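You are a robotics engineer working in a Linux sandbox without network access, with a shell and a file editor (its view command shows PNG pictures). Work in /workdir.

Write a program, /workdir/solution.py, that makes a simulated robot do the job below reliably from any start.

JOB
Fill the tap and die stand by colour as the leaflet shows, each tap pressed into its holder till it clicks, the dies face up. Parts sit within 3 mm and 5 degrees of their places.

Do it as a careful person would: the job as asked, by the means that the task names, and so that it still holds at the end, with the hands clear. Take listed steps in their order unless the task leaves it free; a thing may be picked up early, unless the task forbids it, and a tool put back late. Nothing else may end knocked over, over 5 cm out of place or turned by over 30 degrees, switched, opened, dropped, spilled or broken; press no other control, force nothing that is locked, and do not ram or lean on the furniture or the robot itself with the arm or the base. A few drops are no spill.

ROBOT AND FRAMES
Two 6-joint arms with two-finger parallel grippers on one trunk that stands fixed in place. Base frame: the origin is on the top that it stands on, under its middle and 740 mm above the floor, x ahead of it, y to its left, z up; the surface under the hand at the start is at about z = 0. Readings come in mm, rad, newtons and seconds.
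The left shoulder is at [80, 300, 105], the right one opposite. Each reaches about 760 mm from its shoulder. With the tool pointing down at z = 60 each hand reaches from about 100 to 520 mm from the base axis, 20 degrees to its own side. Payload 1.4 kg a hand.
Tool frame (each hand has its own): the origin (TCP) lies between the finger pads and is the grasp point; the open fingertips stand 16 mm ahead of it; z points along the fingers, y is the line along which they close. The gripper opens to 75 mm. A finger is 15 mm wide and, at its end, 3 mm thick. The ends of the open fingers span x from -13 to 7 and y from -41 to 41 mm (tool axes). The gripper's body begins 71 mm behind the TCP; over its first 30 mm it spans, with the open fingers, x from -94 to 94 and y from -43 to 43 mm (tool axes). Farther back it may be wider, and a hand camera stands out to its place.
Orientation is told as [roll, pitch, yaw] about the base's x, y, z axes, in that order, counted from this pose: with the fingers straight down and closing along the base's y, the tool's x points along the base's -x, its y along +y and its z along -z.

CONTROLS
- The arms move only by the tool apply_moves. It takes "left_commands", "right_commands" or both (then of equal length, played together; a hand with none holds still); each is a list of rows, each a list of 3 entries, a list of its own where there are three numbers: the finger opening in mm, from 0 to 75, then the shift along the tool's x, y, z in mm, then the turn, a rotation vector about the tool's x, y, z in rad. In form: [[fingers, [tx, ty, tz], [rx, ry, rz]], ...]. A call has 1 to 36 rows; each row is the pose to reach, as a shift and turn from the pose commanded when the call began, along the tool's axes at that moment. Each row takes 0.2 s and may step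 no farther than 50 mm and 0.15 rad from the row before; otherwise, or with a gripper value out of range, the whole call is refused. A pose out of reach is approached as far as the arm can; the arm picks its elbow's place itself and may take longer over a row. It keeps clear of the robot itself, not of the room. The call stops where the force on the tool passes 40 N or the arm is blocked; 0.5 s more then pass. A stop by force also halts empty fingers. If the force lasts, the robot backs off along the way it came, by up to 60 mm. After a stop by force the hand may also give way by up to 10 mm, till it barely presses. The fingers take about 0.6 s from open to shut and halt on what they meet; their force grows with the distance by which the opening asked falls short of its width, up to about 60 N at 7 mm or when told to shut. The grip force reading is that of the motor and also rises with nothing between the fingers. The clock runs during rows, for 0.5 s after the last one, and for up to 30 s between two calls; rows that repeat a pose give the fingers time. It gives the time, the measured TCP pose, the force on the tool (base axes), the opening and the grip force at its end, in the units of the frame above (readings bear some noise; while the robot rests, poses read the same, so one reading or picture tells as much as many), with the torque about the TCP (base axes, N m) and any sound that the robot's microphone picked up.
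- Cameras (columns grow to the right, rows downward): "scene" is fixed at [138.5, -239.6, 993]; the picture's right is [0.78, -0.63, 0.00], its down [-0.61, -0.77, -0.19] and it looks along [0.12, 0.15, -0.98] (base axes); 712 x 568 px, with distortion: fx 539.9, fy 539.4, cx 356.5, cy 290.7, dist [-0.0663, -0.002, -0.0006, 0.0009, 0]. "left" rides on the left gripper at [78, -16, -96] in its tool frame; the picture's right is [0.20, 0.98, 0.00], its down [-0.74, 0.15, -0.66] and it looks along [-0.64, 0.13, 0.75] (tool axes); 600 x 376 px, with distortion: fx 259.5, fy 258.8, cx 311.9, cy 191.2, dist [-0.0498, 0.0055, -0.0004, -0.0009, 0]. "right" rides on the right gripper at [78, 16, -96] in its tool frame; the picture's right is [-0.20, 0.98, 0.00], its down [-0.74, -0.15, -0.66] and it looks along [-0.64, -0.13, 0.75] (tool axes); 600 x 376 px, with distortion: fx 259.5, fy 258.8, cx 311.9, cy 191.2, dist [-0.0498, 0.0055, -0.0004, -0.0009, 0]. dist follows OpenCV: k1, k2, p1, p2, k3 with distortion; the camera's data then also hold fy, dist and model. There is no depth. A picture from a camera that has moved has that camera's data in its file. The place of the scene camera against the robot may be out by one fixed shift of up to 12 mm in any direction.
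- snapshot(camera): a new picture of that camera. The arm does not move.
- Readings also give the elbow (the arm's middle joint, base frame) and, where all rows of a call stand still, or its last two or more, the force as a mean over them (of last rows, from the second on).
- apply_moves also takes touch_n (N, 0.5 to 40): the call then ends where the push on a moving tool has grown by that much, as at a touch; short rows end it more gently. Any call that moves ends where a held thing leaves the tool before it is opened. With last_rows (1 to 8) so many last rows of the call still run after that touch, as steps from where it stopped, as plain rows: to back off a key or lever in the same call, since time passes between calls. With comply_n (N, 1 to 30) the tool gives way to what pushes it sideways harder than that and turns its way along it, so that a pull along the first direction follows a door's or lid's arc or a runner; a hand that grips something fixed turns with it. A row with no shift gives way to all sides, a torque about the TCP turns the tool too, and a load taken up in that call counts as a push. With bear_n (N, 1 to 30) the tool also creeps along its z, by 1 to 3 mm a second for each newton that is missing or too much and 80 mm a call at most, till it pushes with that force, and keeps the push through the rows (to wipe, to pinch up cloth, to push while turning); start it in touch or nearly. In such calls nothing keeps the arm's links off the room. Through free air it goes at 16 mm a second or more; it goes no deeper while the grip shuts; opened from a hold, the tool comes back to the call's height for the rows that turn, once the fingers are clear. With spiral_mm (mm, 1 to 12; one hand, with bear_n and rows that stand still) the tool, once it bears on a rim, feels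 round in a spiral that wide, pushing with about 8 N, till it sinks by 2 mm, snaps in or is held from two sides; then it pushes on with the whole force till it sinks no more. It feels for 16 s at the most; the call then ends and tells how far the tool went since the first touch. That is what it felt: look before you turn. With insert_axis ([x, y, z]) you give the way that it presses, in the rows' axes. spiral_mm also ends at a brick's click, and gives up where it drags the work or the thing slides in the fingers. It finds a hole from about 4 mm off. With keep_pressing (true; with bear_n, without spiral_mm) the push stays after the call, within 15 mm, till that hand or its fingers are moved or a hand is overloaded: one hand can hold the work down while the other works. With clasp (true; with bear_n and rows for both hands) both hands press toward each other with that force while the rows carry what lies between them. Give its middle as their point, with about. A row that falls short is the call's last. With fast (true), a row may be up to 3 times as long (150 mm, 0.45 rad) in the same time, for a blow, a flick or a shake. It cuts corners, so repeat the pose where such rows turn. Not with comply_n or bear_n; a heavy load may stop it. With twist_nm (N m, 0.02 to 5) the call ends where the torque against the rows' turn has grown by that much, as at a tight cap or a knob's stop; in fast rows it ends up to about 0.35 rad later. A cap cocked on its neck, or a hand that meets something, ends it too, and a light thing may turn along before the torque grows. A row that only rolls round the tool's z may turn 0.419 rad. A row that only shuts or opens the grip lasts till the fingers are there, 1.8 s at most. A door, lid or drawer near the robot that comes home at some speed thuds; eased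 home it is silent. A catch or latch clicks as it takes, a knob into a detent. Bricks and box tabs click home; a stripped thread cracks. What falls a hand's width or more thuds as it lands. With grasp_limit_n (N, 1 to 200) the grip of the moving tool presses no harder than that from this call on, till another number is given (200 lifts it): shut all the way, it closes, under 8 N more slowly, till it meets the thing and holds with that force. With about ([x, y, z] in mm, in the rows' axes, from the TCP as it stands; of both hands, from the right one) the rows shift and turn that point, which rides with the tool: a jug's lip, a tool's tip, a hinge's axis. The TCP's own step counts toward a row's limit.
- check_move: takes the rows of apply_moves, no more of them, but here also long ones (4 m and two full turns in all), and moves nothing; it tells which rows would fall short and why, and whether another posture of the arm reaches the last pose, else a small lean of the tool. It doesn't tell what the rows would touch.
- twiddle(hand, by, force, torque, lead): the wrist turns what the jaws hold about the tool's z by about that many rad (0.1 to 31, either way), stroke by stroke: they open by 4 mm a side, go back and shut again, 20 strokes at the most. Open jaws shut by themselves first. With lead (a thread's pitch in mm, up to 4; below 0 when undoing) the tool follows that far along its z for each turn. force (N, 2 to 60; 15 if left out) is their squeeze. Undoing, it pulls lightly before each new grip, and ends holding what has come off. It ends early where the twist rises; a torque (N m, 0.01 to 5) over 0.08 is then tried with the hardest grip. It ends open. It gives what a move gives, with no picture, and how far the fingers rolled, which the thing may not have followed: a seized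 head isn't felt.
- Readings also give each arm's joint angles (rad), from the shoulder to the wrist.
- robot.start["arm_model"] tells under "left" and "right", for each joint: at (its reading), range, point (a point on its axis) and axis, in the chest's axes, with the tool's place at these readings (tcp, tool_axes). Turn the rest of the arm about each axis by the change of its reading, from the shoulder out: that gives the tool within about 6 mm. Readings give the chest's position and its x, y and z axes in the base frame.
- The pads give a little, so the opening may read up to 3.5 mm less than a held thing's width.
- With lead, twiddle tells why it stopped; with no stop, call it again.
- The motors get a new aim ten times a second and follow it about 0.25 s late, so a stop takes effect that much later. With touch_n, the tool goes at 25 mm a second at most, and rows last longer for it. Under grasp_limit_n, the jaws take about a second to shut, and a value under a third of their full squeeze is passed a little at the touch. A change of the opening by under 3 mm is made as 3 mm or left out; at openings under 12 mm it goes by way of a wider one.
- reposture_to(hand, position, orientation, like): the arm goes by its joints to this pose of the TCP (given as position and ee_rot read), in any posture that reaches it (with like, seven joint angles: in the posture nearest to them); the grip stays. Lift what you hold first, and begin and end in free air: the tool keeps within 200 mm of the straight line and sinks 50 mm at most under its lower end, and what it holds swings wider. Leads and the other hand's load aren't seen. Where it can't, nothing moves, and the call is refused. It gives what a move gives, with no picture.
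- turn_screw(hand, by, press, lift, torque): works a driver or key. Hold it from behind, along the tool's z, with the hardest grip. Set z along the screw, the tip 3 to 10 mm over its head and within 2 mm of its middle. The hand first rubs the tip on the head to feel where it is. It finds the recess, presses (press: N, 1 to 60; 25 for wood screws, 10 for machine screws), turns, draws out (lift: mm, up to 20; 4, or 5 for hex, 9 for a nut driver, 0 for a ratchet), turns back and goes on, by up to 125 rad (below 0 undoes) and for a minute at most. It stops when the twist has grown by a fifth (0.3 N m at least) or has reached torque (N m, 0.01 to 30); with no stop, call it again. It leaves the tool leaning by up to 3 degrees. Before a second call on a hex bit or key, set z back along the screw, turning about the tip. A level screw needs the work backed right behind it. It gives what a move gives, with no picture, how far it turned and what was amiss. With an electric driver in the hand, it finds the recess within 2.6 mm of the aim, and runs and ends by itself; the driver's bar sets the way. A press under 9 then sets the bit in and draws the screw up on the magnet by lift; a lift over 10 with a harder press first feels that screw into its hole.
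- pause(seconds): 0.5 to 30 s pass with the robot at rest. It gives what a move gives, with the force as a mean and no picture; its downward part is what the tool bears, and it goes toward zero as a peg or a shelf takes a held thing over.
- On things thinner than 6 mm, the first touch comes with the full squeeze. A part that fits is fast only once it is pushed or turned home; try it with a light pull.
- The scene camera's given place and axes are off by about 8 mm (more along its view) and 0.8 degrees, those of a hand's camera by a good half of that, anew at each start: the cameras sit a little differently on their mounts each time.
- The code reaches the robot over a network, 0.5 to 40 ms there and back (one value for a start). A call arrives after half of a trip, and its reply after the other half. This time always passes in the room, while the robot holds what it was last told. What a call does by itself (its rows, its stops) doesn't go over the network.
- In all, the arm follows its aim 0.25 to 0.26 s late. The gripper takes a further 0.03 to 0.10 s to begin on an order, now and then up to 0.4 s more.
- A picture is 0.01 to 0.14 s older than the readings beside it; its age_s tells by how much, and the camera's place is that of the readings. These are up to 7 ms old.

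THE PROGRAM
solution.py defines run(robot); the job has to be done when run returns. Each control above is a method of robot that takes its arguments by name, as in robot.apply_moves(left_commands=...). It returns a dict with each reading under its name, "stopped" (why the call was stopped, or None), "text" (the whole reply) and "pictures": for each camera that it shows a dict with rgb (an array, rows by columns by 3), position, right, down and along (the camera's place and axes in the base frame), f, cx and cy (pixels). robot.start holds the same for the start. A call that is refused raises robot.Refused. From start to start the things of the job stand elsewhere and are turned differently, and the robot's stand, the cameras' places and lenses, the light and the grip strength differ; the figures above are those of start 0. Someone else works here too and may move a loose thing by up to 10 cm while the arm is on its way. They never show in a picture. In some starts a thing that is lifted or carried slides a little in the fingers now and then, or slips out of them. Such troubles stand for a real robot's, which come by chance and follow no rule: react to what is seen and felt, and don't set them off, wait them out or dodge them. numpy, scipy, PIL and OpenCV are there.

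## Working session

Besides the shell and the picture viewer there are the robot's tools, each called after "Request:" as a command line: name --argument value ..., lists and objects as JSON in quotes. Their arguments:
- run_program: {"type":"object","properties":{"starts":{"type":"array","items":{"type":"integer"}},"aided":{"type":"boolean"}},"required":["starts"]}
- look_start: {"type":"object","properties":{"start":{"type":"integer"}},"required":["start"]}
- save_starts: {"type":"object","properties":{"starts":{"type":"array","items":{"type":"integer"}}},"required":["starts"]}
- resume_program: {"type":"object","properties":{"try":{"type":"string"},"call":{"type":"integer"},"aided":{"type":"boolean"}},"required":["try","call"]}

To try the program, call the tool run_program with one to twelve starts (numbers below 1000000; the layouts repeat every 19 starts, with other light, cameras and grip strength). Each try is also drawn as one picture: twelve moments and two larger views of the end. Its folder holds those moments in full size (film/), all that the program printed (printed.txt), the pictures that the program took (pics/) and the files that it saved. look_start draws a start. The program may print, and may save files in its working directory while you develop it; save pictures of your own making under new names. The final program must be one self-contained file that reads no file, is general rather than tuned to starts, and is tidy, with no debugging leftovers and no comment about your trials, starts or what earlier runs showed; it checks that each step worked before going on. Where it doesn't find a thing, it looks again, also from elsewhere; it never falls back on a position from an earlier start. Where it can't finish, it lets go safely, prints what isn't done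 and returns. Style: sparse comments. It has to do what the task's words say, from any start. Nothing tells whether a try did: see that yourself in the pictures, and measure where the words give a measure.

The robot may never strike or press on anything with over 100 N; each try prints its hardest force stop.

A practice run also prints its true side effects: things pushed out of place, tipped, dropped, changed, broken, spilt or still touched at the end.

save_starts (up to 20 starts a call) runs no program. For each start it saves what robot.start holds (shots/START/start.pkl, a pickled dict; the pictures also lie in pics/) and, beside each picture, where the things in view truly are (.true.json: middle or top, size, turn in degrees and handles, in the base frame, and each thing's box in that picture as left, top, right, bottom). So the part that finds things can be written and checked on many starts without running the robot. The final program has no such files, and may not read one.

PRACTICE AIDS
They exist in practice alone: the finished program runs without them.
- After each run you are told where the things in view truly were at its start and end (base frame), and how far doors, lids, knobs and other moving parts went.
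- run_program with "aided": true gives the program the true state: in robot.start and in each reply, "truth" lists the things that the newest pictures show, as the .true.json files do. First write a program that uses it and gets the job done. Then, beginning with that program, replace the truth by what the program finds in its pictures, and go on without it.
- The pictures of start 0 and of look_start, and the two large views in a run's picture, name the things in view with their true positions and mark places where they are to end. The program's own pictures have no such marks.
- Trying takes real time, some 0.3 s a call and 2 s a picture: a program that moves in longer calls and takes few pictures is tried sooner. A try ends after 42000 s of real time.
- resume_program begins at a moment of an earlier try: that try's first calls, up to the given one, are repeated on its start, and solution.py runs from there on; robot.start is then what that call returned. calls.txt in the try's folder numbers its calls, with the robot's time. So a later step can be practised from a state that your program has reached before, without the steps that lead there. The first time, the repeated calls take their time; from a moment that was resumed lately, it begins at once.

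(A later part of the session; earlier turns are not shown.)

```bash
cd /workdir && cat runs/060_start705/printed.txt | tail -20; sed -n 330,420p runs/060_start705/calls.txt | cut -c1-170; cat src/d_space.py
```

```text
330 771.8 s check_move
331 801.9 s check_move
332 831.9 s check_move
333 861.9 s check_move
334 892.0 s check_move
335 922.0 s check_move
336 952.0 s check_move
337 956.4 s apply_moves
338 956.5 s snapshot
339 958.2 s apply_moves
340 958.3 s snapshot
341 960.0 s apply_moves
342 960.0 s snapshot
343 961.7 s apply_moves
344 961.7 s snapshot
345 963.4 s apply_moves
346 968.6 s apply_moves
347 968.6 s snapshot
348 970.0 s apply_moves
349 971.0 s apply_moves
350 972.0 s apply_moves
351 972.9 s apply_moves
352 973.0 s snapshot
353 974.4 s apply_moves
354 975.4 s apply_moves
355 976.5 s apply_moves
356 977.5 s apply_moves
357 978.6 s apply_moves
358 979.6 s apply_moves
359 980.7 s apply_moves
360 982.3 s apply_moves
361 982.3 s snapshot
362 1012.4 s check_move
363 1042.4 s check_move
364 1072.4 s check_move
365 1102.5 s check_move
366 1132.5 s check_move
367 1162.5 s check_move
368 1192.6 s check_move
369 1222.6 s check_move
370 1252.7 s check_move
371 1282.7 s check_move
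372 1312.7 s check_move
373 1342.8 s check_move
374 1346.8 s apply_moves
375 1346.9 s snapshot
376 1348.3 s apply_moves
377 1349.3 s apply_moves
378 1350.2 s apply_moves
379 1351.4 s apply_moves
380 1351.4 s snapshot
381 1352.7 s apply_moves
382 1353.6 s apply_moves
383 1354.6 s apply_moves
384 1356.1 s apply_moves
385 1386.2 s check_move
386 1416.2 s check_move
387 1446.2 s check_move
388 1476.3 s check_move
389 1506.3 s check_move
390 1536.3 s check_move
391 1566.4 s check_move
392 1596.4 s check_move
393 1626.5 s check_move
394 1656.5 s check_move
395 1686.5 s check_move
396 1716.6 s check_move
397 1718.2 s apply_moves
398 1718.2 s snapshot
399 1719.7 s apply_moves
400 1720.7 s apply_moves
401 1721.6 s apply_moves
402 1722.8 s apply_moves
403 1722.8 s snapshot
404 1724.1 s apply_moves
405 1725.0 s apply_moves
406 1726.0 s apply_moves
407 1727.5 s apply_moves
408 1757.6 s check_move
409 1787.6 s check_move
410 1817.7 s check_move
411 1847.7 s check_move
412 1877.7 s check_move
413 1907.8 s check_move
414 1937.8 s check_move
415 1967.8 s check_move
416 1997.9 s check_move
417 2027.9 s check_move
418 2057.9 s check_move
419 2088.0 s check_move
420 2091.2 s apply_moves


# ---------------------------------------------------------------- free space

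class Ground:
    """Heights of whatever stands about unrecognised, from where pictures show bare bench."""
    CELL, TALL = 5.0, 400.0

    def __init__(self):
        self.grid = np.stack(np.meshgrid(np.arange(-60, 780, self.CELL), np.arange(-780, 660, self.CELL), indexing="ij"), -1)
        self.top, self.field = np.full(self.grid.shape[:2], self.TALL), None

    def carve(self, view):
        bare = (view.maps[TABLE] > 0.6 * STEPS).astype(np.uint8) & view.open
        bare = cv2.erode(cv2.morphologyEx(bare, cv2.MORPH_OPEN, np.ones((5, 5), np.uint8)), np.ones((3, 3), np.uint8))
        for z in range(0, 150, 10):
            i, j = np.nonzero(self.top > z)
            P = np.c_[self.grid[i, j], np.full(len(i), z)]
            uv, d = view.project(P), P - view.eye
            ahead, far = d @ view.T[:3, 2], np.linalg.norm(d, axis=1)
            ok = view.sees(uv) & (ahead > 0.55 * far) & (-d[:, 2] > 0.35 * far) & (view.focal[0] > 0.42 * ahead)
            ok[ok] = bare[tuple(uv[ok].round().astype(int).T[::-1])] > 0
            self.top[i[ok], j[ok]] = z
        self.field = None

    def explain(self, T, half, rounding, height=0):
        """Clears the footprint of something that is known by its shape."""
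        inside = norm(np.maximum(np.abs((self.grid - T[:2, 3]) @ T[:2, :2]) - half, 0)) < rounding
        self.top[inside] = np.minimum(self.top[inside], height)
        self.field = None

    def near_bare(self, P, reach=35):
        far = ndimage.distance_transform_edt(ndimage.grey_closing(self.top, 3) > 0) * self.CELL
        return sample(packed(far), np.atleast_2d((P[..., :2] - self.grid[0, 0]) / self.CELL)[..., ::-1]) < reach

    def distance(self, P):
        if self.field is None:
            top = ndimage.grey_closing(ndimage.grey_opening(self.top, 2), 3)
            # The tall things ahead are the leaflets, which lean back.
            tall = ndimage.binary_dilation(top >= self.TALL, np.ones((9, 9)))
            for i in np.nonzero(self.grid[:, 0, 0] > 400)[0]:
                top[i] = np.where(tall[i], np.minimum(np.maximum(top[i - 1], 15) + 2.3 * self.CELL, top[i]), top[i])
            levels = np.arange(0, 300, self.CELL)
            across = np.array([cv2.distanceTransform((z >= top).astype(np.uint8), cv2.DIST_L2, cv2.DIST_MASK_PRECISE) for z in levels])
            drops = np.arange(len(levels), dtype=np.float32)[:, None, None]
            squares = [(across[k::-1] ** 2 + drops[:k + 1] ** 2).min(0) for k in range(len(levels))]
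            self.field = (np.sqrt(np.dstack(squares)) - 0.5) * self.CELL
        index = np.moveaxis((P - (*self.grid[0, 0], 0)) / self.CELL, -1, 0)
        return ndimage.map_coordinates(self.field, index, order=1, mode="nearest")


def box_distance(P, T, half, height):
    d = np.abs(at(inv(T), P) - UP * height / 2) - (*half, height / 2)
    return np.linalg.norm(np.maximum(d, 0), axis=-1) + np.minimum(d.max(-1), 0)


def part_distance(P, shape, T):
    local = at(inv(T), P)
    r, best = np.hypot(local[..., 0], local[..., 1]), np.inf
    for radius, z0, z1 in shape.solids:
        a, b = r - radius, np.abs(local[..., 2] - (z0 + z1) / 2) - (z1 - z0) / 2
        best = np.minimum(best, np.hypot(np.maximum(a, 0), np.maximum(b, 0)) + np.minimum(np.maximum(a, b), 0))
    return best


def line_distance(P, a, b):
    d = (b - a)[:, None]
    f = np.clip(((P - a[:, None]) * d).sum(-1) / (d * d).sum(-1), 0, 1)
    return np.linalg.norm(P - a[:, None] - f[..., None] * d, axis=-1)
```

```bash
cd /workdir && cat src/e_bench.py
```

```text
# ---------------------------------------------------------------- what is where

class Bench:
    """The robot's knowledge of the bench, kept up from its pictures."""
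    RACK_HALF, RACK_HEIGHT, PITCH = np.array([125.0, 24.0]), 27.0, 65.0
    # Look-out poses about an arm's base: inward heading, radius, height, turn, tilt, finger opening.
    LOOKOUTS = ((0, 280, 170, 0, 15, 75), (5, 200, 170, -50, 5, 55), (10, 150, 155, 0, -3, 75), (30, 240, 190, 0, 20, 30),
                (55, 190, 170, 50, 4, 75), (55, 270, 195, 0, 20, 10), (45, 320, 185, -50, 20, 45), (15, 300, 180, 50, 15, 75),
                (15, 200, 190, 0, 10, 75))

    def __init__(self, robot):
        self.robot, self.scene, self.ground = robot, Camera(), Ground()
        self.arms = [Arm(robot, side) for side in ("right", "left")]
        self.shapes = [kind(colour) for kind in (Die, Holder, Tap) for colour in range(4)]
        self.things, self.last_seen, self.sightings, self.stand, self.rack = {}, {}, [], None, None

    def picture(self, arm=None):
        name = arm.side if arm else "scene"
        view = View(self.robot.snapshot(camera=name)["pictures"][name])
        view.source, view.state, view.gap = (arm, (arm.q, arm.way), arm.gap) if arm else (self.scene, view.T, None)
        view.arms = [(other, other.posture, other.gap) for other in self.arms if other is not arm]
        return self.aimed(view)

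    def aimed(self, view):
        """Gives a picture its camera's present estimate, and masks the robot in it."""
        view.T = view.source.camera(view.state)
        view.open[:] = 1
        if view.source is not self.scene:
            view.source.mask(view, view.gap)
        for arm, q, gap in view.arms:
            centres, radii = arm.balls(q[None], gap)
            balls = list(zip(centres[0], radii)) + [(p, r) for a, b, r in arm.bones(q[None]) for p in np.linspace(a[0], b[0], 8)]
            for p, r in balls:
                if (p - view.eye) @ view.T[:3, 2] > 0.6 * np.linalg.norm(p - view.eye):
                    cv2.circle(view.open, view.project(p).round().astype(int).tolist(), int(r * view.scale(p)), 0, -1)
        return view

    def others(self, shape):
        return [(s, t.T) for s, t in self.things.items() if s is not shape]

    def forget(self, shape):
        self.last_seen[shape] = self.things.pop(shape).T[:3, 3]

    def match(self, view, shape, T, reach, spread=(0.005, 0.005, 0.005, 5, 5, 3), others=None):
        """Fits a shape to a picture within reach of the pose T."""
        others = self.others(shape) if others is None else others
        d = T[:3, 3] - view.eye
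        if isinstance(shape, Part):
            if d @ view.T[:3, 2] < 0.5 * norm(d):
                return Fit(view, shape, T, spread, reaches=())
            if upright(T) and (isinstance(shape, Tap) or self.on_stand(T[:3, 3])):
                others = others + [(Plinth, flat(*T[:2, 3]))]
        if reach:
            step = np.clip(1.6 / view.scale(T[:3, 3]), reach / 20, reach / 2)
            T = best_shift(view, shape, T, disc(reach, step), others)
        back = np.kron(np.eye(2), T[:3, :3].T)
        return Fit(view, shape, T, back @ np.diag(np.square(spread)) @ back.T, others, (4, 3, 2))

    def leeway(self, shape, T):
        """How far a resting part's pose may differ from T, as turns about and shifts along the base's axes."""
        if lying(T):
            return (0.02, 0.02, 0.05, 4, 4, 2) if isinstance(shape, Die) else (0.06, 0.06, 0.12, 4, 4, 2)
        if self.on_stand(T[:3, 3]):
            return 0.04, 0.04, 0.005, 4, 4, 2.5
        return 0.005, 0.005, 0.005, 4, 4, 0.6 if isinstance(shape, Tap) else 2

    @staticmethod
    def sure(fit):
        enough = {Stand: 60, Die: 24, Holder: 26, Tap: 15}[type(fit.shape)] * (0.4 if fit.support > 0.85 else 1)
        return fit.support > 0.5 and fit.count > enough

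    def sight_stand(self, view, reach, others=()):
        fit = self.match(view, self.stand.shape, self.stand.T, reach, [0.02] * 3 + [6] * 3, self.others(None) + list(others))
        if self.sure(fit):
            self.sightings.append(Sighting(self.stand, fit))
            return fit

    def look(self, arm, held=None):
        """Takes a picture with a hand's camera, and learns from all that it shows."""
        view = self.picture(arm)
        carried = [(held[0], arm.T @ held[1])] if held else []
        self.sightings = [s for s in self.sightings if s.source is not arm or np.abs(s.state[0] - arm.q).max() > 0.07]
        self.sight_stand(view, 6, carried)
        for shape, thing in self.things.items():
            if view.scale(thing.T[:3, 3]) > 0.9 and not self.on_stand(thing.T[:3, 3]) and thing.T[2, 2] > 0.99:
                fit = self.match(view, shape, thing.T, 7, others=self.others(shape) + carried)
                if self.sure(fit):
                    self.sightings.append(Sighting(thing, fit))
        adjust(self.sightings, 1)
        self.ground.carve(self.aimed(view))
        return view

    def merit(self, views, shape, T, reach):
        """How strongly the pictures speak for a part at T, and where they put it."""
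        total, weights, sum_p = 0.0, 1e-6, T[:3, 3] * 1e-6
        for view in views:
            size = view.scale(T[:3, 3])
            if size < 0.42 or not view.sees(view.project(at(T, UP * shape.height / 2))):
                continue
            fit = self.match(view, shape, T, reach)
            weight = fit.shown * min(size, 1.2)
            total += weight * np.clip(fit.support - 0.45, -0.1, 1)
            if self.sure(fit):
                weights, sum_p = weights + weight ** 2, sum_p + weight ** 2 * fit.T[:3, 3]
        return total, shifted(T, (sum_p / weights - T[:3, 3]) * (1, 1, 0))

    def refine(self, views, shape, T):
        """One pose from several pictures, each of which may be a little out."""
        for reach in (8, 3, 0):
            H, g = np.diag(1 / np.square([0.25] * 3 + [10] * 3)), np.zeros(6)
            for view in views:
                fit = self.match(view, shape, T, reach, [0.07] * 3 + [4] * 3)
                if fit.support > 0.35:
                    info = np.linalg.inv(np.linalg.inv(fit.info + np.eye(6) * 1e-4) + np.diag(np.square([0.015] * 3 + [1.2] * 3)))
                    D = inv(T) @ fit.T
                    H, g = H + info, g + info @ np.r_[rotvec(D[:3, :3]), D[:3, 3]]
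            T = nudged(T, np.linalg.solve(H, g))
        return T

    def rested(self, views, shape, T):
        """The pose near T in which a part rests on a flat top or in a seat, unless the pictures show it leaning."""
        T = self.refine(views, shape, T)
        mark, ends = at(T, UP * shape.mark), [UP * 0, UP * shape.height]
        levels = (Stand.height, shape.place[2]) if self.on_stand(mark) else (0, shape.rest)
        poses = [flat(*mark[:2], z) for z in levels]
        poses += [shape.laid(*mark[:2], levels[0], np.arctan2(T[1, 2], T[0, 2]), sag) for sag in shape.sags]
        misses = [norm(at(P, ends) - at(T, ends)).max() + shape.slim * norm(P[:3, 2] - T[:3, 2]) / 2 for P in poses]
        level, leaning = poses[np.argmin(misses)], shifted(T, UP * max(-shape.lowest(T), 0))
        if min(misses) < 4 or min(misses) < 14 and self.merit(views, shape, level, 8)[0] > 0.6 * self.merit(views, shape, T, 8)[0]:
            return level
        return leaning

    def plausible(self, shape, T):
        """Whether a part at T is clear of the known things, and has something to rest on."""
        low, room = shape.lowest(T), self.room(at(T, [UP * shape.mark]), shape)[0]
        return room > 1 and (low < 12 or low < 50 and room < shape.height - shape.mark + shape.radius)

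    def hunt(self, views, shape, allowed):
        """Poses in which a fallen part may be: at each unexplained patch of its colour, the attitude that shows best."""
        known = [at(self.stand.T, rectangle(self.stand.shape.label(shape.colour), 15, 31, 0, 2, 2)[:, :3])]
        known += [at(T, np.vstack([(r + 3) * spokes(12)[0] + UP * z for z in (z0 - 2, z1 + 2)]))
                  for other, T in self.others(shape) if other.colour == shape.colour for r, z0, z1 in other.solids]
        shifts, guesses = disc(0.3 * shape.slim + 1.6, 0.15 * shape.slim + 0.75), []
        for view in views:
            for ray, area in view.without(known).blobs(shape.colour):
                depth = (25 - view.eye[2]) / min(ray[2], -0.01)
                p = view.eye + depth * ray
                if view.focal[0] < 0.42 * depth or not 0.15 < area * depth ** 2 / shape.paint < 2.5 or not allowed(p):
                    continue
                poses = [shape.painted_at(p, R, view.eye) for R in attitudes(shape.turn_step)]
                poses.sort(key=lambda T: -scan(view, shape, T, shifts).max() * shape.likeness(view, T))
                poses = [shifted(T, ray * (z - shape.lowest(T)) / ray[2]) for T in poses[:12] for z in (0, 8, 17, 26.5, 36, 46)]
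                scored = [(sum(scan(v, shape, T, shifts).max() * shape.likeness(v, T) for v in views) * (1 - T[2, 3] / 400), T)
                          for T in poses if self.plausible(shape, T)]
                guesses += sorted(scored, key=lambda g: -g[0])[:6]
        for _, T in sorted(guesses, key=lambda g: -g[0])[:20]:
            T = self.rested([view for view in views if view.scale(T[:3, 3]) > 0.42], shape, T)
            if self.plausible(shape, T):
                yield T

    def standing(self, views, shape, allowed):
        """Places, with their merits, where a part may stand on the bench or in the rack."""
        guesses, tried = [], []
        for view in views:
            for p in spots(view, *shape.spot, allowed=allowed):
                fit = self.match(view, shape, flat(p[0], p[1], shape.rest), 12)
                if fit.support > 0.4:
                    guesses.append((fit.count, flat(*fit.T[:2, 3], shape.rest)))
        for _, T in sorted(guesses, key=lambda g: -g[0]):
            if len(tried) < 5 and all(norm(T[:3, 3] - t[:3, 3]) > 12 for _, t in tried):
                tried.append(self.merit(views, shape, T, 8))
        return tried

    def discover(self, views, shape):
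        merit, T = max(self.standing(views, shape, self.ground.near_bare(FIELD)), key=lambda t: t[0], default=(0, None))
        if merit > 0.15:
            self.things[shape] = Thing(shape, T)

    def locate(self, views, shape, guess=None):
        """The merit and pose of the best sign of a part, however it lies: anywhere, or at and round a guess."""

        def allowed(P):
            return self.ground.near_bare(P, 35) & (guess is None or norm((P - at(guess, UP * shape.mark))[..., :2]) < 70)

        tried, poses = self.standing(views, shape, allowed(FIELD)), list(self.hunt(views, shape, allowed))
        for T in poses + [guess] * (guess is not None and bool(self.plausible(shape, guess))):
            tried.append((0.85 * self.merit(views, shape, T, 8)[0] * np.mean([shape.likeness(view, T) for view in views]), T))
        say("  locate", [(round(float(m), 2), at(T, UP * shape.height / 2).round(), round(angle(T[:3, 2], UP))) for m, T in sorted(tried, key=lambda t: -t[0])[:3]])  #D
        return max(tried, key=lambda t: t[0], default=(0, None))

    def find_rack(self, views, taps):
        """Finds the white rack round any tap that was found, then looks for the others in its holes."""
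        seeds = [self.things[tap].T[:2, 3] for tap in taps if tap in self.things]
        yaws = np.radians(range(0, 360, 2))
        poses = [flat(*p, 0, yaw) @ flat(x * self.PITCH, 0) for p in seeds for x in (0.5, 1.5) for yaw in yaws]
        if not poses:
            return
        poses += [self.rack] * (self.rack is not None)
        top = np.array([(x, y, self.RACK_HEIGHT) for x in range(-117, 118, 13) for y in (-17, 17)])
        beside = np.vstack([top * (1, 1.9, 1), [(x, y, self.RACK_HEIGHT) for x in (-136, 136) for y in range(-16, 17, 4)]])
        score = np.zeros(len(poses))
        for points, weight in ((top, 1), (beside, -0.7)):
            P = np.array([at(T, points) for T in poses])
            for view in views:
                uv = view.project(P)
                score += weight * ((view.kind_at(STEEL, uv) - 0.5) * view.sees(uv)).mean(1)
        if self.rack is not None and score[-1] > score.max() - 0.15 * len(views):
            return
        self.rack = poses[score.argmax()]
        holes = [self.rack @ flat(x * self.PITCH, 0, Tap.rest) for x in (-1.5, -0.5, 0.5, 1.5)]
        for tap in taps:
            if tap not in self.things or min(norm((self.things[tap].T - T)[:2, 3]) for T in holes) > 10:
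                self.things.pop(tap, None)
                merit, T = max((self.merit(views, tap, flat(*T[:3, 3]), 8) for T in holes), key=lambda m: m[0])
                if merit > 0.15:
                    self.things[tap] = Thing(tap, T)

    def calibrate(self, views, reach):
        self.sightings = []
        for view in views:
            self.aimed(view)
            if not self.sight_stand(view, min(reach, 25)) and view.first:
                self.sightings.append(Sighting(self.stand, view.first))
            wide = view.source is not self.scene and view.source is not self.arms[0]
            for thing in self.things.values():
                if view.scale(thing.T[:3, 3]) > 0.42:
                    fit = self.match(view, thing.shape, thing.T, reach if wide else min(reach, 10))
                    if self.sure(fit):
                        self.sightings.append(Sighting(thing, fit))
        adjust(self.sightings)
        for view in views:
            self.aimed(view)

    def chart(self, views):
        self.ground = Ground()
        for view in views:
            self.ground.carve(view)

    def explain(self):
        """Takes what is known by its shape, and the room that the arms themselves take up, out of the height map."""
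        if self.rack is not None:
            self.ground.explain(self.rack, self.RACK_HALF, 16)
        self.ground.explain(self.stand.T, Stand.half, 12)
        self.ground.explain(self.stand.T, Stand.half + (-45, 30), 10, 10)
        self.ground.explain(flat(-30, 20), (50, 420), 10, 60)
        for arm in self.arms:
            self.ground.explain(flat(*arm.chain.base), (40, 100), 10, 10)
            self.ground.explain(flat(*arm.chain.base), 0, 125, 10)
            for lookout in self.LOOKOUTS:
                self.ground.explain(flat(*arm.lookout(*lookout[:5])[:2, 3]), 0, 110, lookout[2] - 30)
        for shape, thing in self.things.items():
            for z in np.linspace(0, shape.height, 5):
                self.ground.explain(flat(*at(thing.T, UP * z)[:2]), 0, shape.radius + 12)

    def home(self, shape):
        """Where a part belongs."""
        return flat(*at(self.stand.T, shape.place))

    def on_stand(self, p):
        return (np.abs(at(inv(self.stand.T), p)[:2]) < Stand.half).all()

    def room(self, P, shape):
        """How far some points are from stand, rack and the other parts."""
        room = box_distance(P, self.stand.T, Stand.half, Stand.height)
        if self.rack is not None:
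            room = np.minimum(room, box_distance(P, self.rack, self.RACK_HALF, self.RACK_HEIGHT))
        for other, T in self.others(shape):
            room = np.minimum(room, part_distance(P, other, T))
        return room

    def survey(self):
        """Looks round from above both bases, learns the cameras' errors, and finds stand and parts."""
        views, self.rack = [], None
        for arm in self.arms[::-1]:
            for i, lookout in enumerate(self.LOOKOUTS):
                arm.opening = lookout[5]
                arm.run([arm.chain.ik(arm.lookout(*lookout[:5]))])
                views += [self.picture(source) for source in [arm] + [None] * (i in (2, 5, 8))]
        for arm in self.arms:
            arm.fit_mount([(view, view.gap) for view in views if view.source is arm])
        stand = Stand()
        for view in views:
            fit = find_stand(self.aimed(view), stand)
            view.first = fit if fit and self.sure(fit) else None
        fits = [view.first for view in views if view.first]
        if not fits:
            return False
        middle = min(fits, key=lambda f: sum(np.linalg.norm(f.T[:3, 3] - g.T[:3, 3]) for g in fits)).T
        self.stand = Thing(stand, flat(*middle[:2, 3], 0, np.arctan2(middle[1, 0], middle[0, 0])))
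        adjust([Sighting(self.stand, fit) for fit in fits if np.linalg.norm(fit.T[:3, 3] - middle[:3, 3]) < 90])
        self.calibrate(views, 12)
        trusted = [view for view in views if view.source is not self.arms[1]]
        self.chart(trusted)
        for shape in self.shapes:
            self.discover(trusted[::2], shape)
        self.calibrate(views, 35)
        self.calibrate(views, 10)
        self.chart(views)
        for shape in self.shapes:
            self.things.pop(shape, None)
            self.discover(views, shape)
        self.find_rack(views, self.shapes[8:])
        self.calibrate(views, 6)
        self.chart(views)
        self.explain()
        self.views = views  #D
        return True
```

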